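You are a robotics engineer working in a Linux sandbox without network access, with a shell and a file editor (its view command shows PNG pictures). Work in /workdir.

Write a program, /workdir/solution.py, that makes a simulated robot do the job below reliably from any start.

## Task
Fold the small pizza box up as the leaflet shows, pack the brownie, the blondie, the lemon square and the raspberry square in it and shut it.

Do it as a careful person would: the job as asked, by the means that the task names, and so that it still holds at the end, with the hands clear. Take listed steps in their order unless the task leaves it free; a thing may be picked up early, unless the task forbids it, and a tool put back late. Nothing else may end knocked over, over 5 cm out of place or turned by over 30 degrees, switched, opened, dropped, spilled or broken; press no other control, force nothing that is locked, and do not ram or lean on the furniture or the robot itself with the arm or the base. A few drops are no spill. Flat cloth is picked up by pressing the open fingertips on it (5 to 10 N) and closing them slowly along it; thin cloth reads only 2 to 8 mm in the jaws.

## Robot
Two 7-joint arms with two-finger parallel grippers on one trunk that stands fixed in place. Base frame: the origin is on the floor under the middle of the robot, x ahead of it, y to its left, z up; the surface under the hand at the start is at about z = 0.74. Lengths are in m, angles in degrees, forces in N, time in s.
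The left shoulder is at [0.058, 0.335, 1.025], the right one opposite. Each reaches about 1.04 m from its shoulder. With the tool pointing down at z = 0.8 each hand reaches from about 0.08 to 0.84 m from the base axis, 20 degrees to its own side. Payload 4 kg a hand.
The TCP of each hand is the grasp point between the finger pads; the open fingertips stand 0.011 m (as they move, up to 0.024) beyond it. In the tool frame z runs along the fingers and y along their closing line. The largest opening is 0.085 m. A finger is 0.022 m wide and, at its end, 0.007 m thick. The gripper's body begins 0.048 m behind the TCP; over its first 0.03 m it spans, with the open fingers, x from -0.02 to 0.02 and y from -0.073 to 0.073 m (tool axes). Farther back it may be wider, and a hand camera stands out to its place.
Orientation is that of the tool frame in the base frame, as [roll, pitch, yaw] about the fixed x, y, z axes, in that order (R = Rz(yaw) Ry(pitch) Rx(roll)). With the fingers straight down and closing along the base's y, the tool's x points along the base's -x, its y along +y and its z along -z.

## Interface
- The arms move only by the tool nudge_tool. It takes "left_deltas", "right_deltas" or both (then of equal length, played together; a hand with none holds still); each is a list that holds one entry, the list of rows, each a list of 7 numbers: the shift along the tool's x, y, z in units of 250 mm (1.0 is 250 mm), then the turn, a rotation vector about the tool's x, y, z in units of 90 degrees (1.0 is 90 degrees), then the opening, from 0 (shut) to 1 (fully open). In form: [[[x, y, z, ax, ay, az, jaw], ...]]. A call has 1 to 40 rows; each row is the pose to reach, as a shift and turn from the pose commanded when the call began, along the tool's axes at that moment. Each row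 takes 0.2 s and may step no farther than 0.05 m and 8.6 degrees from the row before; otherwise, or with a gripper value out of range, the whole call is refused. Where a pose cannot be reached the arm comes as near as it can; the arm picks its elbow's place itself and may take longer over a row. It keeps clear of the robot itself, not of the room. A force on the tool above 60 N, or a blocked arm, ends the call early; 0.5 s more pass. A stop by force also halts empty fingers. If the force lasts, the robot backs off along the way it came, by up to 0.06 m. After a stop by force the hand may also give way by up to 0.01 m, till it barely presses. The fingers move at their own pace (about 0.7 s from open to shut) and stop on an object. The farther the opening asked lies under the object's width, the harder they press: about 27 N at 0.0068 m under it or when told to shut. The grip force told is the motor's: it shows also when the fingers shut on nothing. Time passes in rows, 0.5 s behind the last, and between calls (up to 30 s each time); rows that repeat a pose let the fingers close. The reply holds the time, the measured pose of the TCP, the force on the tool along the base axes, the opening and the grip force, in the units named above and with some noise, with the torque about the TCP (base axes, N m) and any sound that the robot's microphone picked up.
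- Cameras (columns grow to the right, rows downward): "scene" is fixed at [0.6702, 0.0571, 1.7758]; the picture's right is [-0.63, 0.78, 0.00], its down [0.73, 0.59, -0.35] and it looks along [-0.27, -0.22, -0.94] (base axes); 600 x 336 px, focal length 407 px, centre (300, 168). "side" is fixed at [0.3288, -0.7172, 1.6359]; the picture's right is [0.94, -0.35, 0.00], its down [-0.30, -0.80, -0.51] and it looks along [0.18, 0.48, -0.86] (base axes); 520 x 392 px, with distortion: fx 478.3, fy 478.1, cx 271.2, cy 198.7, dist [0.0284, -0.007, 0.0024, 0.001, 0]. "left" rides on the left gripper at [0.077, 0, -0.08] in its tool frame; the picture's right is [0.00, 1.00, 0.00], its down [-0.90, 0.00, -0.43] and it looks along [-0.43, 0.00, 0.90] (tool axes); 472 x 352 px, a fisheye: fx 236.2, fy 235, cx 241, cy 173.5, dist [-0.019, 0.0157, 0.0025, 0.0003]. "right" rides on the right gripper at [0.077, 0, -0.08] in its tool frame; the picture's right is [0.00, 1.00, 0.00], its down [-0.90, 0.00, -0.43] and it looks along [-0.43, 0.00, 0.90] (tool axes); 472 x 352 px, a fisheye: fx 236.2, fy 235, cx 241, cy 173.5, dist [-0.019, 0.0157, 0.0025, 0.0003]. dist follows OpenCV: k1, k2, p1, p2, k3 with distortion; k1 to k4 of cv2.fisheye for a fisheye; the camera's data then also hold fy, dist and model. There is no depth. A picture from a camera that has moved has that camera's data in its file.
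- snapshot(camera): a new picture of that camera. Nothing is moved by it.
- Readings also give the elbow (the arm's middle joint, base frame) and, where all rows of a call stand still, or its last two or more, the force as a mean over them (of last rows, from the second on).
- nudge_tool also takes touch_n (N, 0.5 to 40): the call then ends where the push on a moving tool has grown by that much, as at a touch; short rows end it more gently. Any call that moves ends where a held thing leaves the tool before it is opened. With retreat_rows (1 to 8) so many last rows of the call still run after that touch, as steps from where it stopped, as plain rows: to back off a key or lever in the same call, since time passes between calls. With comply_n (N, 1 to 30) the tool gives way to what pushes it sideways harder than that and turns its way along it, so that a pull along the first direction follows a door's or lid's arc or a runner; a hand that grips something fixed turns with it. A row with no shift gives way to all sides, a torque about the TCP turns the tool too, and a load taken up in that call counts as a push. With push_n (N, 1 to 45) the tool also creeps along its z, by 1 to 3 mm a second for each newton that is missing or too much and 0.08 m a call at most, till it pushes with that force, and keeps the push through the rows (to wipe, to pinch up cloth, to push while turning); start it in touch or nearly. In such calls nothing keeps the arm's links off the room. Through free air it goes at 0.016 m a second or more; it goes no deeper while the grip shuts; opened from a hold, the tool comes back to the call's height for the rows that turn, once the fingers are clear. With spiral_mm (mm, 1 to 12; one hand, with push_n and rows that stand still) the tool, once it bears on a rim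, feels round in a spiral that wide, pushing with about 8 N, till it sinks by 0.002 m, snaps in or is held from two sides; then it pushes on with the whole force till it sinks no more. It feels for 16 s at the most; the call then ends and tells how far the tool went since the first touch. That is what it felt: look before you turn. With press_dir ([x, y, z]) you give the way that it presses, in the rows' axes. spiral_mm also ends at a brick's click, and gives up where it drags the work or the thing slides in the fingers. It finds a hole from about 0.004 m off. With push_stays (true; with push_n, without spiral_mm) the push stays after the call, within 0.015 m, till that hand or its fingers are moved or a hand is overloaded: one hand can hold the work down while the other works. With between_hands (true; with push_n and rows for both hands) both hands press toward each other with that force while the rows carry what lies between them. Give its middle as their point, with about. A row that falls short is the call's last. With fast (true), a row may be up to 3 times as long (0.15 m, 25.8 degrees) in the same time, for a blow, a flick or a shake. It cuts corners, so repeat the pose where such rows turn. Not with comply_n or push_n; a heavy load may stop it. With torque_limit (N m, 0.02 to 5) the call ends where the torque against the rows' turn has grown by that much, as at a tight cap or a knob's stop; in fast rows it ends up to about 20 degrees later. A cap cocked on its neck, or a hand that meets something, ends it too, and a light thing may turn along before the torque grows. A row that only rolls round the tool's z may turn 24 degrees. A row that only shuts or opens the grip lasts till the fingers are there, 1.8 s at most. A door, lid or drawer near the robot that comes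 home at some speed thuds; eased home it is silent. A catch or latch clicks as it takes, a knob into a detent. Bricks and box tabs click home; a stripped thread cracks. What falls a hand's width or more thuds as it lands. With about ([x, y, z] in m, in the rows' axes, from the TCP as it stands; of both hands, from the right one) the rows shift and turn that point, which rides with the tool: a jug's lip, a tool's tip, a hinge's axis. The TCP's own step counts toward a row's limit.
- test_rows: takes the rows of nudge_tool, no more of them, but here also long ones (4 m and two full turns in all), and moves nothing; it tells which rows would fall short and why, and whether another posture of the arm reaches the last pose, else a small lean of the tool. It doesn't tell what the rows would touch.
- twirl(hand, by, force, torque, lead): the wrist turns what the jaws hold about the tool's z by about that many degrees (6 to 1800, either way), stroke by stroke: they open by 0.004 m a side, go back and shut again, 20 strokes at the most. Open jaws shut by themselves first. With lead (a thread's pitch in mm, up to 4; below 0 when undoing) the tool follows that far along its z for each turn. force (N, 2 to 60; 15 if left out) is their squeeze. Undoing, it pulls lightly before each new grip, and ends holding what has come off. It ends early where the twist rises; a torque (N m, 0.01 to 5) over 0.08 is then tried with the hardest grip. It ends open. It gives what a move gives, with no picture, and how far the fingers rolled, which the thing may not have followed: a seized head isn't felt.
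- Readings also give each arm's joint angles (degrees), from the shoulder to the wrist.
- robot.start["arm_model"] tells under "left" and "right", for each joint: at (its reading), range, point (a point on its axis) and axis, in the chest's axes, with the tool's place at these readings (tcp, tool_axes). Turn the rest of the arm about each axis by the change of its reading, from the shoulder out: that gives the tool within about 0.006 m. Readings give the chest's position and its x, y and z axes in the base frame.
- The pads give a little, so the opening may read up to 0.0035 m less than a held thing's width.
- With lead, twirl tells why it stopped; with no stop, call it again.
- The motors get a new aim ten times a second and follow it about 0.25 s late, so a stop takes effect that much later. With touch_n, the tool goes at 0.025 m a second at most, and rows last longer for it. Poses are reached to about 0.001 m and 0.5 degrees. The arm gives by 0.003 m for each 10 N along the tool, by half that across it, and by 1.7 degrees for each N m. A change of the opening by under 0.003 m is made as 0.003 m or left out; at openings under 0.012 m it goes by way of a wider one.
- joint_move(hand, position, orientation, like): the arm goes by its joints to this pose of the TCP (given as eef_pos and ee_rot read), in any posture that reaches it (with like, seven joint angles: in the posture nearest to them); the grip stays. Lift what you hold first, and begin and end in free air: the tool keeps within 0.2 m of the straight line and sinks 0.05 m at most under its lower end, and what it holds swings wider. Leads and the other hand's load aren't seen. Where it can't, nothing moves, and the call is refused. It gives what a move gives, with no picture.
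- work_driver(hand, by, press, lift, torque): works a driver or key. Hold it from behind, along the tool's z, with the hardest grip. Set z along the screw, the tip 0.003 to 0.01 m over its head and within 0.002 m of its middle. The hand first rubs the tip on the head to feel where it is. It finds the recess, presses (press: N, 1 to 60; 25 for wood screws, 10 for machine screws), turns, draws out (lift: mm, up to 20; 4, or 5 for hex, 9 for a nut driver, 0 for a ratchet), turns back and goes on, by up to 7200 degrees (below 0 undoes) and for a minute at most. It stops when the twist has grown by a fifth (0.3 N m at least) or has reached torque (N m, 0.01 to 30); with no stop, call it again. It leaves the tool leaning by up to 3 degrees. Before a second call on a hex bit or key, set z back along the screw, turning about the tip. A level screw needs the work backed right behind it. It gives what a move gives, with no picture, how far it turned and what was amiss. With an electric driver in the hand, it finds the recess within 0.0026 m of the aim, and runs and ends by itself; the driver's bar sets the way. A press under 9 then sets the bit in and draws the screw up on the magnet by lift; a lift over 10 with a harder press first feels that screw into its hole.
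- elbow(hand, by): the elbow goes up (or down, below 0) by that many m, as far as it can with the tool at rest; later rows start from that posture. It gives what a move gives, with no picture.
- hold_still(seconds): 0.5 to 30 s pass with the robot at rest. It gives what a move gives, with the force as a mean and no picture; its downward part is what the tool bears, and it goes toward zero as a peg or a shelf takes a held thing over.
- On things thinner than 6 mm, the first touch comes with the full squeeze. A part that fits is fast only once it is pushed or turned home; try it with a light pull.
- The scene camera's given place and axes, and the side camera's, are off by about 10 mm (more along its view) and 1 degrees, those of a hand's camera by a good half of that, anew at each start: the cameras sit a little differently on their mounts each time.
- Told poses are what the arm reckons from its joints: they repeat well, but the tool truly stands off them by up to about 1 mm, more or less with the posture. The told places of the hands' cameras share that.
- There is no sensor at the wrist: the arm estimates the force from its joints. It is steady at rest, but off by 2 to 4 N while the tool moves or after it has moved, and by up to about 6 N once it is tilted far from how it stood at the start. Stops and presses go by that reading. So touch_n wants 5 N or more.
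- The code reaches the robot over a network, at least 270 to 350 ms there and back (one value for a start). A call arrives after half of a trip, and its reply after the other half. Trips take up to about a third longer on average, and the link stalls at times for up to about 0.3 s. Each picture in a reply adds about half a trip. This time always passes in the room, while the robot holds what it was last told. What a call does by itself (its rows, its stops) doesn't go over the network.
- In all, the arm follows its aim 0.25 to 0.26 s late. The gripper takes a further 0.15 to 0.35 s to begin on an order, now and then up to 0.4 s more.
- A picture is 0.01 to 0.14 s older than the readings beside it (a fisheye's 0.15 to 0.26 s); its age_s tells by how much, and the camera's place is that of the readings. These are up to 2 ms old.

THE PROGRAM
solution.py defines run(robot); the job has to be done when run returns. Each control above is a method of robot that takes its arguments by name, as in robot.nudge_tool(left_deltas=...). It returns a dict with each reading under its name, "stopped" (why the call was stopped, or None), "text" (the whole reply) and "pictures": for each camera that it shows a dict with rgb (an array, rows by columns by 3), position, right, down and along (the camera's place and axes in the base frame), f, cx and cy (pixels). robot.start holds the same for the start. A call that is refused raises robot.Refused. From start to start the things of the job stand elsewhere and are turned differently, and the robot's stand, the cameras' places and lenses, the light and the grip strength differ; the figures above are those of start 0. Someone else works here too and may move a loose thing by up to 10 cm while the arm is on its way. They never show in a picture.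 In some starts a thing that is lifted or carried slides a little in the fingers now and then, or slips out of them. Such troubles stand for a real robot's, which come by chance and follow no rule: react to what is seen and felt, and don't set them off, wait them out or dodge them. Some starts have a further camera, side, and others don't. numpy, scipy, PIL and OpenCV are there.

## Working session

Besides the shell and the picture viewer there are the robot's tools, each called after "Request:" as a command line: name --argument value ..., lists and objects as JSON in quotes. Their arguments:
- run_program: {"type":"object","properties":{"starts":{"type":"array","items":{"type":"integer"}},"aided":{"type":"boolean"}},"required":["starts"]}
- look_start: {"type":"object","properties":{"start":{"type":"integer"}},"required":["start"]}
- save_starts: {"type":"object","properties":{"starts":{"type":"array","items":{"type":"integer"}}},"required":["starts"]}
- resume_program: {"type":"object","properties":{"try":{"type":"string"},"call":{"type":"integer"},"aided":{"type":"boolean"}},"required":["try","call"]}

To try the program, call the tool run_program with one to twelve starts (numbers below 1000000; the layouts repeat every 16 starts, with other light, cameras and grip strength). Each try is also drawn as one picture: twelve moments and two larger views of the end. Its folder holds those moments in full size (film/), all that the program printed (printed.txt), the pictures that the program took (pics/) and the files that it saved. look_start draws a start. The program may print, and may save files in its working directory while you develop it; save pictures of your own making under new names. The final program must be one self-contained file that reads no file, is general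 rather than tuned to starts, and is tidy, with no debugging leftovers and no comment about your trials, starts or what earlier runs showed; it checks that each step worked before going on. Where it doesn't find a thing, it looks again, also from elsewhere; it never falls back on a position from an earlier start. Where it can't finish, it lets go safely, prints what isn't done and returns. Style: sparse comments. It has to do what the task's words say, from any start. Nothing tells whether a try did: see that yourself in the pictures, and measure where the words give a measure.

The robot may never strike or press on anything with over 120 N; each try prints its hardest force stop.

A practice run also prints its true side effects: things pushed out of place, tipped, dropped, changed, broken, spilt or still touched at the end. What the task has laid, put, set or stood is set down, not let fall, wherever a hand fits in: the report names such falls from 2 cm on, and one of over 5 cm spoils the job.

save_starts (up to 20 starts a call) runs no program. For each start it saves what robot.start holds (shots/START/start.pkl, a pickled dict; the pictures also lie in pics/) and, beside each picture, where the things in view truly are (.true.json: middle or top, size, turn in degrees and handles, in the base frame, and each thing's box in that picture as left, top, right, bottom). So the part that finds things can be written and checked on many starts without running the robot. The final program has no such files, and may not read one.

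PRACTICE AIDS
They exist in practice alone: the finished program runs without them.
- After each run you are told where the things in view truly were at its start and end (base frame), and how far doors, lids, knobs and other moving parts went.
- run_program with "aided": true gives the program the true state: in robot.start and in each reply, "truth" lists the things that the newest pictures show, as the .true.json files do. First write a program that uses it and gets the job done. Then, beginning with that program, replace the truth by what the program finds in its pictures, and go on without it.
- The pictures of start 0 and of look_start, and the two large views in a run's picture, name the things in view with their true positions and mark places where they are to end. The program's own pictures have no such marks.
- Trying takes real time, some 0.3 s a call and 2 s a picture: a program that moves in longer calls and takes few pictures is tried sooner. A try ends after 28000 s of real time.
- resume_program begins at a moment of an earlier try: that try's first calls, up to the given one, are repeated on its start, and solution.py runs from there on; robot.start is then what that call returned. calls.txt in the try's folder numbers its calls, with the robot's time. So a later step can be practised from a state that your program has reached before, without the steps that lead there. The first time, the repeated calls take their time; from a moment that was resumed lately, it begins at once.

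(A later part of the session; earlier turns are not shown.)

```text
truly, at the end (base frame, m): small pizza box middle [0.443, -0.156, 0.741], turned 176.0 degrees; brownie middle [0.406, -0.188, 0.755], turned -92.0 degrees; small pizza box inside top [0.443, -0.158, 0.743], turned 176.0 degrees; blondie middle [0.412, -0.123, 0.755], turned -94.0 degrees; lemon square middle [0.481, -0.127, 0.755], turned -93.0 degrees; raspberry square middle [0.477, -0.193, 0.755], turned -94.0 degrees; small pizza box wall top middle [0.449, -0.068, 0.793], turned to 89.7 degrees (shut 90.0, open 0.0); small pizza box lid middle [0.443, -0.163, 0.789], turned to 94.5 degrees (shut 90.0, open 0.0); small pizza box inner wall middle [0.449, -0.072, 0.767], turned to 89.5 degrees (shut 90.0, open 0.0); small pizza box front wall middle [0.449, -0.065, 0.767], turned to 89.5 degrees (shut 90.0, open 0.0); small pizza box lid flap middle [0.448, -0.076, 0.765], turned to 85.3 degrees (shut 90.0, open 0.0); small pizza box left front ear middle [0.505, -0.072, 0.766], turned to 89.6 degrees (shut 90.0, open 0.0); small pizza box right front ear middle [0.392, -0.065, 0.766], turned to 89.6 degrees (shut 90.0, open 0.0); small pizza box left lid wing middle [0.521, -0.166, 0.769], turned to 100.9 degrees (shut 90.0, open 0.0); small pizza box right lid wing middle [0.365, -0.156, 0.769], turned to 101.5 degrees (shut 90.0, open 0.0); small pizza box left side middle [0.529, -0.162, 0.767], turned to 91.3 degrees (shut 90.0, open 0.0)
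truly, parts that move: small pizza box back wall turns from 90 (shut) to 0 (open) degrees: -0 at the start, -0.2 to 90.5 on the way, 87.7 at the end; small pizza box right back ear turns from 90 (shut) to 0 (open) degrees: 0 at the start, -72.5 to 149.7 on the way, 89.5 at the end; small pizza box right side turns from 90 (shut) to 0 (open) degrees: 0 at the start, 0 to 159 on the way, 91.5 at the end; small pizza box left back ear turns from 90 (shut) to 0 (open) degrees: 0 at the start, -72.4 to 149.9 on the way, 89.5 at the end; small pizza box left side turns from 90 (shut) to 0 (open) degrees: 0 at the start, 0 to 159 on the way, 91.3 at the end; small pizza box lid turns from 90 (shut) to 0 (open) degrees: 0 at the start, -2.1 to 94.5 on the way, 94.5 at the end; small pizza box inner wall turns from 90 (shut) to 0 (open) degrees: 0 at the start, 0 to 139.2 on the way, 89.5 at the end; small pizza box front wall turns from 90 (shut) to 0 (open) degrees: -0 at the start, -0 to 90.6 on the way, 89.5 at the end
The box is folded, packed and shut.

start 312: the program ran to its end; ended at 942 s after 368 calls; force stops 0; side effects: none; picture: runs/070_start312/film.png
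truly, at the start (base frame, m): small pizza box middle [0.535, -0.174, 0.741], turned 141.0 degrees; brownie middle [0.445, 0.229, 0.762], turned -19.0 degrees; small pizza box inside top [0.534, -0.176, 0.743], turned 141.0 degrees; blondie middle [0.524, 0.196, 0.762], turned -26.0 degrees; lemon square middle [0.483, 0.322, 0.762], turned -24.0 degrees; raspberry square middle [0.562, 0.289, 0.762], turned -17.0 degrees; small pizza box right side middle [0.447, -0.104, 0.741], turned to 0.0 degrees (shut 90.0, open 0.0); cooling board middle [0.504, 0.259, 0.745], turned -22.0 degrees; small pizza box right front ear middle [0.521, -0.013, 0.741], turned to -0.0 degrees (shut 90.0, open 0.0); small pizza box right back ear middle [0.374, -0.196, 0.741], turned to 0.0 degrees (shut 90.0, open 0.0); small pizza box front wall middle [0.608, -0.083, 0.741], turned to -0.0 degrees (shut 90.0, open 0.0); small pizza box back wall middle [0.462, -0.266, 0.741], turned to -0.0 degrees (shut 90.0, open 0.0); small pizza box wall top middle [0.626, -0.06, 0.741], turned to -0.0 degrees (shut 90.0, open 0.0); small pizza box inner wall middle [0.644, -0.038, 0.741], turned to 0.0 degrees (shut 90.0, open 0.0); small pizza box left side middle [0.622, -0.244, 0.741], turned to 0.0 degrees (shut 90.0, open 0.0); small pizza box right lid wing middle [0.31, -0.293, 0.741], turned to 0.0 degrees (shut 90.0, open 0.0)
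truly, at the end (base frame, m): small pizza box middle [0.461, -0.147, 0.741], turned 174.0 degrees; brownie middle [0.425, -0.177, 0.755], turned -6.0 degrees; small pizza box inside top [0.461, -0.149, 0.743], turned 174.0 degrees; blondie middle [0.493, -0.183, 0.755], turned -96.0 degrees; lemon square middle [0.5, -0.12, 0.755], turned -6.0 degrees; raspberry square middle [0.431, -0.111, 0.755], turned -6.0 degrees; small pizza box wall top middle [0.471, -0.059, 0.792], turned to 92.6 degrees (shut 90.0, open 0.0); small pizza box lid middle [0.46, -0.154, 0.79], turned to 94.1 degrees (shut 90.0, open 0.0); small pizza box inner wall middle [0.47, -0.063, 0.767], turned to 86.6 degrees (shut 90.0, open 0.0); small pizza box lid flap middle [0.47, -0.067, 0.766], turned to 85.7 degrees (shut 90.0, open 0.0); small pizza box front wall middle [0.471, -0.056, 0.767], turned to 89.5 degrees (shut 90.0, open 0.0); small pizza box left front ear middle [0.527, -0.066, 0.766], turned to 89.6 degrees (shut 90.0, open 0.0); small pizza box right front ear middle [0.415, -0.053, 0.766], turned to 89.6 degrees (shut 90.0, open 0.0); small pizza box left lid wing middle [0.538, -0.16, 0.77], turned to 102.1 degrees (shut 90.0, open 0.0); small pizza box right lid wing middle [0.383, -0.142, 0.77], turned to 102.7 degrees (shut 90.0, open 0.0); small pizza box left side middle [0.546, -0.157, 0.767], turned to 91.2 degrees (shut 90.0, open 0.0)
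truly, parts that move: small pizza box right side turns from 90 (shut) to 0 (open) degrees: 0 at the start, 0 to 159.4 on the way, 91.3 at the end; small pizza box right front ear turns from 90 (shut) to 0 (open) degrees: -0 at the start, -73.8 to 147.9 on the way, 89.6 at the end; small pizza box right back ear turns from 90 (shut) to 0 (open) degrees: 0 at the start, -73.8 to 150.6 on the way, 89.5 at the end; small pizza box front wall turns from 90 (shut) to 0 (open) degrees: -0 at the start, -0 to 90.6 on the way, 89.5 at the end; small pizza box back wall turns from 90 (shut) to 0 (open) degrees: -0 at the start, -0.2 to 90.5 on the way, 87.7 at the end; small pizza box wall top turns from 90 (shut) to 0 (open) degrees: -0 at the start, -0 to 94.4 on the way, 92.6 at the end; small pizza box inner wall turns from 90 (shut) to 0 (open) degrees: 0 at the start, 0 to 139.5 on the way, 86.6 at the end; small pizza box left side turns from 90 (shut) to 0 (open) degrees: 0 at the start, 0 to 158.6 on the way, 91.2 at the end
The box is folded, packed and shut.

start 313: the program ran to its end; ended at 976 s after 388 calls; force stops 0; side effects: none; picture: runs/070_start313/film.png
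truly, at the start (base frame, m): small pizza box middle [0.439, -0.091, 0.741], turned 161.0 degrees; brownie middle [0.466, 0.275, 0.762], turned 62.0 degrees; small pizza box inside top [0.439, -0.092, 0.743], turned 161.0 degrees; blondie middle [0.511, 0.348, 0.762], turned 55.0 degrees; lemon square middle [0.381, 0.327, 0.762], turned 57.0 degrees; raspberry square middle [0.426, 0.4, 0.762], turned 64.0 degrees; cooling board middle [0.446, 0.338, 0.745], turned 59.0 degrees; small pizza box right front ear middle [0.371, 0.057, 0.741], turned to -0.0 degrees (shut 90.0, open 0.0); small pizza box right side middle [0.333, -0.054, 0.741], turned to 0.0 degrees (shut 90.0, open 0.0); small pizza box front wall middle [0.477, 0.02, 0.741], turned to -0.0 degrees (shut 90.0, open 0.0); small pizza box wall top middle [0.487, 0.048, 0.741], turned to -0.0 degrees (shut 90.0, open 0.0); boiled egg middle [0.306, 0.698, 0.771], turned -90.0 degrees; small pizza box inner wall middle [0.496, 0.075, 0.741], turned to 0.0 degrees (shut 90.0, open 0.0); egg ring middle [0.306, 0.698, 0.746], turned -90.0 degrees; small pizza box right back ear middle [0.296, -0.165, 0.741], turned to 0.0 degrees (shut 90.0, open 0.0); small pizza box left front ear middle [0.583, -0.016, 0.741], turned to -0.0 degrees (shut 90.0, open 0.0)
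truly, at the end (base frame, m): small pizza box middle [0.449, -0.165, 0.741], turned 174.0 degrees; brownie middle [0.483, -0.202, 0.755], turned 84.0 degrees; small pizza box inside top [0.449, -0.167, 0.743], turned 174.0 degrees; blondie middle [0.42, -0.132, 0.755], turned 84.0 degrees; lemon square middle [0.491, -0.138, 0.755], turned 84.0 degrees; raspberry square middle [0.415, -0.195, 0.755], turned 84.0 degrees; small pizza box wall top middle [0.458, -0.077, 0.793], turned to 90.2 degrees (shut 90.0, open 0.0); small pizza box lid middle [0.448, -0.172, 0.789], turned to 94.4 degrees (shut 90.0, open 0.0); small pizza box inner wall middle [0.458, -0.081, 0.767], turned to 89.1 degrees (shut 90.0, open 0.0); small pizza box front wall middle [0.458, -0.074, 0.767], turned to 89.5 degrees (shut 90.0, open 0.0); small pizza box lid flap middle [0.457, -0.085, 0.765], turned to 85.3 degrees (shut 90.0, open 0.0); small pizza box left front ear middle [0.514, -0.083, 0.767], turned to 89.6 degrees (shut 90.0, open 0.0); small pizza box right front ear middle [0.402, -0.071, 0.766], turned to 89.6 degrees (shut 90.0, open 0.0); small pizza box left lid wing middle [0.526, -0.178, 0.769], turned to 101.0 degrees (shut 90.0, open 0.0); small pizza box right lid wing middle [0.371, -0.162, 0.77], turned to 102.5 degrees (shut 90.0, open 0.0); small pizza box left side middle [0.534, -0.174, 0.767], turned to 91.0 degrees (shut 90.0, open 0.0)
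truly, parts that move: small pizza box right front ear turns from 90 (shut) to 0 (open) degrees: -0 at the start, -74.4 to 148.9 on the way, 89.6 at the end; small pizza box right side turns from 90 (shut) to 0 (open) degrees: 0 at the start, 0 to 159.6 on the way, 91.4 at the end; small pizza box front wall turns from 90 (shut) to 0 (open) degrees: -0 at the start, -0 to 90.7 on the way, 89.5 at the end; small pizza box wall top turns from 90 (shut) to 0 (open) degrees: -0 at the start, -0 to 92 on the way, 90.2 at the end; small pizza box inner wall turns from 90 (shut) to 0 (open) degrees: 0 at the start, 0 to 139.1 on the way, 89.1 at the end; small pizza box right back ear turns from 90 (shut) to 0 (open) degrees: 0 at the start, -74.3 to 149.2 on the way, 89.5 at the end; small pizza box left front ear turns from 90 (shut) to 0 (open) degrees: -0 at the start, -71 to 151.3 on the way, 89.6 at the end; small pizza box lid turns from 90 (shut) to 0 (open) degrees: 0 at the start, -2.1 to 94.5 on the way, 94.4 at the end
cake 4: the cake slipped out of the fingers
The box is folded, packed and shut.

start 315: the program ran to its end; ended at 912 s after 359 calls; force stops 0; side effects: none; picture: runs/070_start315/film.png
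truly, at the start (base frame, m): small pizza box middle [0.456, -0.215, 0.741], turned -179.0 degrees; brownie middle [0.629, 0.149, 0.762], turned 116.0 degrees; small pizza box inside top [0.456, -0.217, 0.743], turned -179.0 degrees; blondie middle [0.595, 0.229, 0.762], turned 109.0 degrees; lemon square middle [0.537, 0.11, 0.762], turned 111.0 degrees; raspberry square middle [0.503, 0.189, 0.762], turned 118.0 degrees; small pizza box left side middle [0.568, -0.213, 0.741], turned to 0.0 degrees (shut 90.0, open 0.0); pizza box leaflet middle [0.717, -0.262, 0.873], turned -99.0 degrees; small pizza box front wall middle [0.454, -0.098, 0.741], turned to -0.0 degrees (shut 90.0, open 0.0); small pizza box left front ear middle [0.566, -0.096, 0.741], turned to -0.0 degrees (shut 90.0, open 0.0); small pizza box wall top middle [0.453, -0.069, 0.741], turned to -0.0 degrees (shut 90.0, open 0.0); small pizza box back wall middle [0.457, -0.332, 0.741], turned to -0.0 degrees (shut 90.0, open 0.0); small pizza box left back ear middle [0.569, -0.33, 0.741], turned to 0.0 degrees (shut 90.0, open 0.0); small pizza box inner wall middle [0.453, -0.041, 0.741], turned to 0.0 degrees (shut 90.0, open 0.0); small pizza box right side middle [0.343, -0.217, 0.741], turned to 0.0 degrees (shut 90.0, open 0.0); small pizza box right front ear middle [0.342, -0.099, 0.741], turned to -0.0 degrees (shut 90.0, open 0.0)
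truly, at the end (base frame, m): small pizza box middle [0.425, -0.176, 0.741], turned 178.0 degrees; small pizza box inside top [0.425, -0.178, 0.743], turned 178.0 degrees; small pizza box wall top middle [0.429, -0.088, 0.793], turned to 89.4 degrees (shut 90.0, open 0.0); small pizza box lid middle [0.425, -0.183, 0.789], turned to 94.5 degrees (shut 90.0, open 0.0); small pizza box inner wall middle [0.429, -0.092, 0.767], turned to 89.8 degrees (shut 90.0, open 0.0); small pizza box front wall middle [0.429, -0.084, 0.767], turned to 89.5 degrees (shut 90.0, open 0.0); small pizza box lid flap middle [0.428, -0.096, 0.765], turned to 85.3 degrees (shut 90.0, open 0.0); small pizza box right front ear middle [0.372, -0.086, 0.766], turned to 89.6 degrees (shut 90.0, open 0.0); small pizza box left front ear middle [0.485, -0.09, 0.766], turned to 89.6 degrees (shut 90.0, open 0.0); small pizza box right lid wing middle [0.348, -0.178, 0.77], turned to 102.2 degrees (shut 90.0, open 0.0); small pizza box left lid wing middle [0.503, -0.183, 0.77], turned to 102.0 degrees (shut 90.0, open 0.0); small pizza box right side middle [0.34, -0.173, 0.767], turned to 91.4 degrees (shut 90.0, open 0.0); small pizza box left side middle [0.511, -0.179, 0.767], turned to 91.1 degrees (shut 90.0, open 0.0); small pizza box back wall middle [0.422, -0.269, 0.767], turned to 87.7 degrees (shut 90.0, open 0.0); small pizza box left back ear middle [0.48, -0.267, 0.766], turned to 89.5 degrees (shut 90.0, open 0.0); small pizza box right back ear middle [0.365, -0.262, 0.766], turned to 89.5 degrees (shut 90.0, open 0.0)
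truly, parts that move: small pizza box left side turns from 90 (shut) to 0 (open) degrees: 0 at the start, 0 to 158.8 on the way, 91.1 at the end; small pizza box front wall turns from 90 (shut) to 0 (open) degrees: -0 at the start, -0 to 90.6 on the way, 89.5 at the end; small pizza box left front ear turns from 90 (shut) to 0 (open) degrees: -0 at the start, -71.7 to 151.9 on the way, 89.6 at the end; small pizza box wall top turns from 90 (shut) to 0 (open) degrees: -0 at the start, -0 to 91.2 on the way, 89.4 at the end; small pizza box back wall turns from 90 (shut) to 0 (open) degrees: -0 at the start, -0.1 to 90.5 on the way, 87.7 at the end; small pizza box left back ear turns from 90 (shut) to 0 (open) degrees: 0 at the start, -71.7 to 149.4 on the way, 89.5 at the end; small pizza box inner wall turns from 90 (shut) to 0 (open) degrees: 0 at the start, 0 to 139.1 on the way, 89.8 at the end; small pizza box right side turns from 90 (shut) to 0 (open) degrees: 0 at the start, 0 to 159.6 on the way, 91.4 at the end
The box is folded, packed and shut.

start 316: the program ran to its end; ended at 920 s after 362 calls; force stops 0; side effects: bake lemon broken; picture: runs/070_start316/film.png
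truly, at the start (base frame, m): small pizza box middle [0.375, -0.078, 0.741], turned 179.0 degrees; brownie middle [0.616, 0.274, 0.762], turned 176.0 degrees; small pizza box inside top [0.375, -0.08, 0.743], turned 179.0 degrees; blondie middle [0.531, 0.284, 0.762], turned 169.0 degrees; lemon square middle [0.605, 0.175, 0.762], turned 171.0 degrees; raspberry square middle [0.519, 0.185, 0.762], turned 178.0 degrees; small pizza box left side middle [0.487, -0.08, 0.741], turned to 0.0 degrees (shut 90.0, open 0.0); small pizza box left back ear middle [0.485, -0.197, 0.741], turned to 0.0 degrees (shut 90.0, open 0.0); small pizza box back wall middle [0.373, -0.196, 0.741], turned to -0.0 degrees (shut 90.0, open 0.0); small pizza box left front ear middle [0.488, 0.038, 0.741], turned to -0.0 degrees (shut 90.0, open 0.0); small pizza box front wall middle [0.376, 0.039, 0.741], turned to -0.0 degrees (shut 90.0, open 0.0); cooling board middle [0.568, 0.229, 0.745], turned 173.0 degrees; small pizza box wall top middle [0.377, 0.068, 0.741], turned to -0.0 degrees (shut 90.0, open 0.0); small pizza box right side middle [0.263, -0.077, 0.741], turned to 0.0 degrees (shut 90.0, open 0.0); small pizza box right back ear middle [0.261, -0.194, 0.741], turned to 0.0 degrees (shut 90.0, open 0.0); small pizza box inner wall middle [0.377, 0.096, 0.741], turned to 0.0 degrees (shut 90.0, open 0.0)
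truly, at the end (base frame, m): small pizza box middle [0.442, -0.167, 0.741], turned 177.0 degrees; brownie middle [0.41, -0.134, 0.755], turned 177.0 degrees; small pizza box inside top [0.442, -0.168, 0.743], turned 177.0 degrees; blondie middle [0.48, -0.14, 0.755], turned 87.0 degrees; lemon square middle [0.477, -0.204, 0.755], turned 87.0 degrees; raspberry square middle [0.406, -0.199, 0.755], turned 177.0 degrees; small pizza box wall top middle [0.447, -0.078, 0.793], turned to 89.7 degrees (shut 90.0, open 0.0); small pizza box lid middle [0.442, -0.174, 0.789], turned to 94.3 degrees (shut 90.0, open 0.0); small pizza box inner wall middle [0.446, -0.082, 0.767], turned to 89.5 degrees (shut 90.0, open 0.0); small pizza box front wall middle [0.447, -0.075, 0.767], turned to 89.5 degrees (shut 90.0, open 0.0); small pizza box lid flap middle [0.446, -0.087, 0.765], turned to 85.5 degrees (shut 90.0, open 0.0); small pizza box right front ear middle [0.39, -0.076, 0.766], turned to 89.6 degrees (shut 90.0, open 0.0); small pizza box left front ear middle [0.503, -0.081, 0.766], turned to 89.6 degrees (shut 90.0, open 0.0); small pizza box right lid wing middle [0.364, -0.167, 0.77], turned to 101.5 degrees (shut 90.0, open 0.0); small pizza box left lid wing middle [0.52, -0.175, 0.77], turned to 101.6 degrees (shut 90.0, open 0.0); small pizza box right side middle [0.357, -0.163, 0.767], turned to 91.4 degrees (shut 90.0, open 0.0)
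truly, parts that move: small pizza box left side turns from 90 (shut) to 0 (open) degrees: 0 at the start, 0 to 158.5 on the way, 91.4 at the end; small pizza box left back ear turns from 90 (shut) to 0 (open) degrees: 0 at the start, -70.8 to 149.1 on the way, 89.5 at the end; small pizza box back wall turns from 90 (shut) to 0 (open) degrees: -0 at the start, -0.2 to 90.5 on the way, 87.7 at the end; small pizza box left front ear turns from 90 (shut) to 0 (open) degrees: -0 at the start, -70.8 to 148.4 on the way, 89.6 at the end; small pizza box front wall turns from 90 (shut) to 0 (open) degrees: -0 at the start, -0 to 90.6 on the way, 89.5 at the end; small pizza box wall top turns from 90 (shut) to 0 (open) degrees: -0 at the start, -0 to 91.5 on the way, 89.7 at the end; small pizza box right side turns from 90 (shut) to 0 (open) degrees: 0 at the start, 0 to 159 on the way, 91.4 at the end; small pizza box right back ear turns from 90 (shut) to 0 (open) degrees: 0 at the start, -72.6 to 149.9 on the way, 89.5 at the end
The box is folded, packed and shut.

start 318: the program ran to its end; ended at 930 s after 365 calls; force stops 0; side effects: none; picture: runs/070_start318/film.png
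truly, at the start (base frame, m): small pizza box middle [0.483, -0.116, 0.741], turned 135.0 degrees; brownie middle [0.442, 0.277, 0.762], turned -127.0 degrees; small pizza box inside top [0.481, -0.117, 0.743], turned 135.0 degrees; blondie middle [0.387, 0.211, 0.762], turned -134.0 degrees; lemon square middle [0.519, 0.213, 0.762], turned -132.0 degrees; raspberry square middle [0.464, 0.147, 0.762], turned -125.0 degrees; small pizza box right side middle [0.403, -0.036, 0.741], turned to 0.0 degrees (shut 90.0, open 0.0); small pizza box back wall middle [0.4, -0.198, 0.741], turned to -0.0 degrees (shut 90.0, open 0.0); cooling board middle [0.453, 0.212, 0.745], turned -130.0 degrees; small pizza box right back ear middle [0.321, -0.119, 0.741], turned to 0.0 degrees (shut 90.0, open 0.0); small pizza box left side middle [0.562, -0.195, 0.741], turned to -0.0 degrees (shut 90.0, open 0.0); small pizza box front wall middle [0.566, -0.033, 0.741], turned to -0.0 degrees (shut 90.0, open 0.0); small pizza box left back ear middle [0.479, -0.277, 0.741], turned to 0.0 degrees (shut 90.0, open 0.0); small pizza box right front ear middle [0.487, 0.047, 0.741], turned to -0.0 degrees (shut 90.0, open 0.0); small pizza box wall top middle [0.586, -0.012, 0.741], turned to -0.0 degrees (shut 90.0, open 0.0); small pizza box left front ear middle [0.645, -0.112, 0.741], turned to -0.0 degrees (shut 90.0, open 0.0)
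truly, at the end (base frame, m): small pizza box middle [0.444, -0.176, 0.741], turned 175.0 degrees; brownie middle [0.477, -0.213, 0.755], turned -96.0 degrees; small pizza box inside top [0.444, -0.178, 0.743], turned 175.0 degrees; blondie middle [0.415, -0.141, 0.755], turned -95.0 degrees; lemon square middle [0.484, -0.148, 0.755], turned -95.0 degrees; raspberry square middle [0.409, -0.206, 0.755], turned -95.0 degrees; small pizza box wall top middle [0.453, -0.088, 0.793], turned to 89.7 degrees (shut 90.0, open 0.0); small pizza box lid middle [0.444, -0.183, 0.789], turned to 94.5 degrees (shut 90.0, open 0.0); small pizza box inner wall middle [0.452, -0.092, 0.767], turned to 89.5 degrees (shut 90.0, open 0.0); small pizza box front wall middle [0.453, -0.084, 0.767], turned to 89.5 degrees (shut 90.0, open 0.0); small pizza box lid flap middle [0.452, -0.096, 0.765], turned to 85.3 degrees (shut 90.0, open 0.0); small pizza box right front ear middle [0.396, -0.083, 0.766], turned to 89.6 degrees (shut 90.0, open 0.0); small pizza box left front ear middle [0.509, -0.093, 0.766], turned to 89.6 degrees (shut 90.0, open 0.0); small pizza box right lid wing middle [0.367, -0.173, 0.77], turned to 102.5 degrees (shut 90.0, open 0.0); small pizza box left lid wing middle [0.522, -0.187, 0.769], turned to 101.2 degrees (shut 90.0, open 0.0); small pizza box right side middle [0.359, -0.168, 0.767], turned to 91.4 degrees (shut 90.0, open 0.0)
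truly, parts that move: small pizza box right side turns from 90 (shut) to 0 (open) degrees: 0 at the start, 0 to 159.3 on the way, 91.4 at the end; small pizza box back wall turns from 90 (shut) to 0 (open) degrees: -0 at the start, -0.2 to 90.5 on the way, 87.7 at the end; small pizza box right back ear turns from 90 (shut) to 0 (open) degrees: 0 at the start, -73.5 to 149.7 on the way, 89.5 at the end; small pizza box left side turns from 90 (shut) to 0 (open) degrees: -0 at the start, -0 to 158.7 on the way, 91.3 at the end; small pizza box front wall turns from 90 (shut) to 0 (open) degrees: -0 at the start, -0 to 90.7 on the way, 89.5 at the end; small pizza box left back ear turns from 90 (shut) to 0 (open) degrees: 0 at the start, -71.3 to 152.4 on the way, 89.5 at the end; small pizza box right front ear turns from 90 (shut) to 0 (open) degrees: -0 at the start, -73.6 to 149.2 on the way, 89.6 at the end; small pizza box wall top turns from 90 (shut) to 0 (open) degrees: -0 at the start, -0 to 91.4 on the way, 89.7 at the end
The box is folded, packed and shut.

start 319: the program ran to its end; ended at 924 s after 358 calls; force stops 0; side effects: bake raspberry broken; picture: runs/070_start319/film.png
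truly, at the start (base frame, m): small pizza box middle [0.385, -0.078, 0.741], turned -149.0 degrees; brownie middle [0.371, 0.358, 0.762], turned -105.0 degrees; small pizza box inside top [0.386, -0.08, 0.743], turned -149.0 degrees; blondie middle [0.345, 0.276, 0.762], turned -112.0 degrees; lemon square middle [0.466, 0.327, 0.762], turned -110.0 degrees; raspberry square middle [0.44, 0.245, 0.762], turned -103.0 degrees; small pizza box front wall middle [0.324, 0.022, 0.741], turned to -0.0 degrees (shut 90.0, open 0.0); small pizza box wall top middle [0.309, 0.046, 0.741], turned to -0.0 degrees (shut 90.0, open 0.0); small pizza box left front ear middle [0.419, 0.08, 0.741], turned to -0.0 degrees (shut 90.0, open 0.0); small pizza box inner wall middle [0.294, 0.071, 0.741], turned to 0.0 degrees (shut 90.0, open 0.0); small pizza box left side middle [0.481, -0.02, 0.741], turned to 0.0 degrees (shut 90.0, open 0.0); small pizza box right front ear middle [0.228, -0.036, 0.741], turned to -0.0 degrees (shut 90.0, open 0.0); small pizza box right side middle [0.289, -0.137, 0.741], turned to 0.0 degrees (shut 90.0, open 0.0); small pizza box back wall middle [0.446, -0.179, 0.741], turned to -0.0 degrees (shut 90.0, open 0.0); small pizza box left back ear middle [0.541, -0.12, 0.741], turned to 0.0 degrees (shut 90.0, open 0.0); cooling board middle [0.405, 0.301, 0.745], turned -108.0 degrees
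truly, at the end (base frame, m): small pizza box middle [0.444, -0.164, 0.741], turned -179.0 degrees; brownie middle [0.41, -0.198, 0.755], turned -88.0 degrees; small pizza box inside top [0.444, -0.166, 0.743], turned -179.0 degrees; blondie middle [0.407, -0.133, 0.755], turned -89.0 degrees; lemon square middle [0.478, -0.131, 0.755], turned -87.0 degrees; raspberry square middle [0.479, -0.196, 0.755], turned -88.0 degrees; small pizza box wall top middle [0.442, -0.076, 0.792], turned to 90.8 degrees (shut 90.0, open 0.0); small pizza box lid middle [0.444, -0.171, 0.789], turned to 94.4 degrees (shut 90.0, open 0.0); small pizza box inner wall middle [0.442, -0.079, 0.767], turned to 88.4 degrees (shut 90.0, open 0.0); small pizza box front wall middle [0.442, -0.072, 0.767], turned to 89.5 degrees (shut 90.0, open 0.0); small pizza box lid flap middle [0.442, -0.084, 0.765], turned to 85.3 degrees (shut 90.0, open 0.0); small pizza box right front ear middle [0.385, -0.077, 0.766], turned to 89.6 degrees (shut 90.0, open 0.0); small pizza box left front ear middle [0.498, -0.074, 0.766], turned to 89.6 degrees (shut 90.0, open 0.0); small pizza box right lid wing middle [0.366, -0.17, 0.77], turned to 101.7 degrees (shut 90.0, open 0.0); small pizza box left lid wing middle [0.522, -0.167, 0.77], turned to 101.8 degrees (shut 90.0, open 0.0); small pizza box right side middle [0.358, -0.166, 0.767], turned to 91.2 degrees (shut 90.0, open 0.0)
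truly, parts that move: small pizza box front wall turns from 90 (shut) to 0 (open) degrees: -0 at the start, -0 to 90.6 on the way, 89.5 at the end; small pizza box wall top turns from 90 (shut) to 0 (open) degrees: -0 at the start, -0 to 92.5 on the way, 90.8 at the end; small pizza box left front ear turns from 90 (shut) to 0 (open) degrees: -0 at the start, -72.4 to 151.5 on the way, 89.6 at the end; small pizza box inner wall turns from 90 (shut) to 0 (open) degrees: 0 at the start, 0 to 139.4 on the way, 88.4 at the end; small pizza box left side turns from 90 (shut) to 0 (open) degrees: 0 at the start, 0 to 159 on the way, 91.5 at the end; small pizza box right front ear turns from 90 (shut) to 0 (open) degrees: -0 at the start, -73.3 to 149.2 on the way, 89.6 at the end; small pizza box right side turns from 90 (shut) to 0 (open) degrees: 0 at the start, 0 to 159.2 on the way, 91.2 at the end; small pizza box back wall turns from 90 (shut) to 0 (open) degrees: -0 at the start, -0.3 to 90.5 on the way, 87.7 at the end
The box is folded, packed and shut.
```

```bash
cd /workdir; ls; grep -n "GRIPS\|CARRY" src/*.py; grep -n "def cakes_near" -A45 src/*.py; grep -n "def find_cakes" -A75 src/*.py
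```

```text
build.sh
cam.py
dev
ed.py
full.py
hull.py
last.sh
lg.sh
mk.py
mk.sh
pics
pure_063.py
pure_067.py
pure_070.py
runs
sheet.py
shots
show.py
sm.sh
solution.py
src
start0
t.py
t2.py
tab.py
x2.sh
x3.sh
src/e_job.py:8:GRIPS = 0.057, 0.0534, 0.0498, 0.0462  # openings; closing in small steps leaves no dent
src/e_job.py:10:CARRY = 0.084  # of the fingertips over the table; a cake that slides down in them still clears the walls
src/e_job.py:373:            hands.travel(left=tip_at(np.r_[cake.place[:2], TABLE + CARRY], pointing(heading), 0.066), height=CARRY)
src/e_job.py:381:        hands.move(left=tip_at(np.r_[cake.place[:2], TABLE + CARRY], pointing(heading), wide))
src/e_job.py:384:        for opening in GRIPS:
src/e_job.py:404:            height = CARRY if abs(x) < 0.15 and y < 0.15 else CARRY - 0.02
src/e_job.py:315:    def cakes_near(self, middle, reach):
src/e_job.py-316-        """Cakes in the left hand's view, each at the height of what it lies on: box, bare table or board."""
src/e_job.py-317-        view, cakes = self.view('left'), []
src/e_job.py-318-        ring = np.c_[0.042 * arc(np.arange(0, 360, 15)).T, np.full(24, -CAKE_HEIGHT)]
src/e_job.py-319-
src/e_job.py-320-        def ground(place):
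src/e_job.py-321-            if self.in_box(place):
src/e_job.py-322-                return CARD
src/e_job.py-323-            return 0 if view.sample(view.table, view.project(place + ring), 0).mean() > 0.55 else BOARD
src/e_job.py-324-
src/e_job.py-325-        for cake in find_cakes(view, middle, reach, TABLE + BOARD + CAKE_HEIGHT):
src/e_job.py-326-            height = ground(cake.place)
src/e_job.py-327-            if height == BOARD:
src/e_job.py-328-                cakes.append(cake)
src/e_job.py-329-            else:
src/e_job.py-330-                cakes += find_cakes(view, cake.place[:2], 0.055, TABLE + height + CAKE_HEIGHT)[:1]
src/e_job.py-331-        return [cake for cake in cakes if self.margin(cake.place) > 0]
src/e_job.py-332-
src/e_job.py-333-    def spot_of(self, cake, slack=0.013):
src/e_job.py-334-        return next((spot for spot in self.laid if np.abs(self.inside(cake.place)[:2] - spot).max() < slack), None)
src/e_job.py-335-
src/e_job.py-336-    def look_in_box(self):
src/e_job.py-337-        """The spots that are still free, and the cakes that lie in the box but not where they were set down."""
src/e_job.py-338-        self.hands.travel(left=self.pose((0, 0.05, 0.14), -90, opening=0.06))
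src/e_job.py-339-        view = self.view('left')
src/e_job.py-340-        self.refit([view])
src/e_job.py-341-        cakes = find_cakes(view, self.point((0, 0, 0))[:2], 0.115, TABLE + CARD + CAKE_HEIGHT)
src/e_job.py-342-        cakes = [cake for cake in cakes if np.abs(self.inside(cake.place)[:2]).max() < 0.07]
src/e_job.py-343-        taken = [self.spot_of(cake) for cake in cakes]
src/e_job.py-344-        return [spot for spot in SPOTS if spot not in taken], [cake for cake in cakes if not self.spot_of(cake)]
src/e_job.py-345-
src/e_job.py-346-    def loose_cakes(self):
src/e_job.py-347-        """Looks over the table, from further places if need be, for cakes that are not yet packed."""
src/e_job.py-348-        for x, y in ((0.48, 0.24), (0.48, 0.05), (0.4, 0.4), (0.45, -0.15), (0.35, 0.1), (0.56, 0.3)):
src/e_job.py-349-            self.hands.travel(left=above(x, y, 0.28, -90), height=0.2)
src/e_job.py-350-            cakes = [cake for cake in self.cakes_near((x + 0.03, y), 0.27) if not self.spot_of(cake)]
src/e_job.py-351-            if cakes:
src/e_job.py-352-                return cakes
src/e_job.py-353-        raise Setback('no cake was found')
src/e_job.py-354-
src/e_job.py-355-    def room(self, cake, heading, cakes):
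src/e_job.py-356-        """How free the places of both fingers beside a cake are of other cakes and of the box's walls."""
src/e_job.py-357-        gaps = [0.02]
src/e_job.py-358-        for side in (-0.04, 0.04):
src/e_job.py-359-            finger = cake.place + rot(Z, heading) @ Y * side
src/e_job.py-360-            gaps.append(abs((np.abs(self.inside(finger)[:2]) - (SIDE, EAR)).max()) - 0.008)
src/b_view.py:178:def find_cakes(view, middle, reach, top):
src/b_view.py-179-    """Cake-sized squares at height `top` with four straight edges and a plain, warm face; the best first."""
src/b_view.py-180-    half = round(CAKE * 500)
src/b_view.py-181-    steps = np.arange(-round(reach * 1000), round(reach * 1000) + 1) / 1000
src/b_view.py-182-    across, along = np.meshgrid(steps, steps)
src/b_view.py-183-    shade = np.log(cv2.GaussianBlur(view.rgb, (0, 0), 0.6) + 10)
src/b_view.py-184-    found = []
src/b_view.py-185-    for yaw in range(-45, 45, 3):
src/b_view.py-186-        points = np.dstack([along, across, np.full_like(along, top)]) @ rot(Z, yaw).T + (*middle, 0)
src/b_view.py-187-        pixels = view.project(points).astype(np.float32)
src/b_view.py-188-        image = cv2.GaussianBlur(cv2.remap(shade, pixels, None, cv2.INTER_LINEAR), (0, 0), 1.0)
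src/b_view.py-189-        shown = cv2.remap(np.ones(shade.shape[:2], np.float32), pixels, None, cv2.INTER_LINEAR) > 0.99
src/b_view.py-190-        slopes, sides = np.gradient(image, axis=(0, 1)), []
src/b_view.py-191-        for axis, order in enumerate((1, -1)):
src/b_view.py-192-            normal, oblique = (np.linalg.norm(cv2.blur(slopes[k], (7, 1)[::order]), axis=2) for k in (axis, 1 - axis))
src/b_view.py-193-            edge = cv2.blur(normal / (normal + 0.025 + 3 * oblique), (44, 1)[::order])
src/b_view.py-194-            sides += [np.roll(edge, shift, axis) for shift in (-half, half)]
src/b_view.py-195-        colours = cv2.blur(image, (40, 40))
src/b_view.py-196-        mottle = np.sqrt(np.abs(cv2.blur(image ** 2, (40, 40)) - colours ** 2).mean(axis=2))
src/b_view.py-197-        score = 0.7 * np.mean(sides, axis=0) + 0.3 * np.min(sides, axis=0) - 1.5 * mottle
src/b_view.py-198-        score *= cv2.erode(shown.astype(np.uint8), np.ones((2 * half + 7,) * 2, np.uint8), borderValue=0)
src/b_view.py-199-        score *= (colours[..., 0] - colours[..., 2] > 0.2) & (colours[..., 0] > 3.6)
src/b_view.py-200-        for i, j in np.argwhere((score > 0.36) & (score == cv2.dilate(score, np.ones((21, 21), np.uint8)))):
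src/b_view.py-201-            found.append(Cake(float(score[i, j]), points[i, j], yaw, colours[i, j]))
src/b_view.py-202-    cakes = []
src/b_view.py-203-    for cake in sorted(found, key=lambda cake: -cake.score):
src/b_view.py-204-        if all(np.linalg.norm(cake.place - other.place) > CAKE * 0.9 for other in cakes):
src/b_view.py-205-            cakes.append(cake)
src/b_view.py-206-    return [cake for cake in cakes if cake.score - min(0.15, 6 * blending(view, shade, cake)) > 0.36]
src/b_view.py-207-
src/b_view.py-208-
src/b_view.py-209-def blending(view, shade, cake):
src/b_view.py-210-    """Share of a square's surroundings that has its colour, as around a patch of light between shadows."""
src/b_view.py-211-    x, y = np.mgrid[-0.06:0.061:0.002, -0.06:0.061:0.002]
src/b_view.py-212-    around = np.dstack([x, y, 0 * x])[np.maximum(abs(x), abs(y)) > 0.031] @ rot(Z, cake.yaw).T + cake.place
src/b_view.py-213-    difference = np.array([view.sample(shade[..., k], view.project(around)) for k in range(3)]) - cake.colour[:, None]
src/b_view.py-214-    return (np.linalg.norm(difference - 0.85 * difference.mean(axis=0), axis=0) < 0.045).mean()
src/b_view.py-215-
src/b_view.py-216-
```

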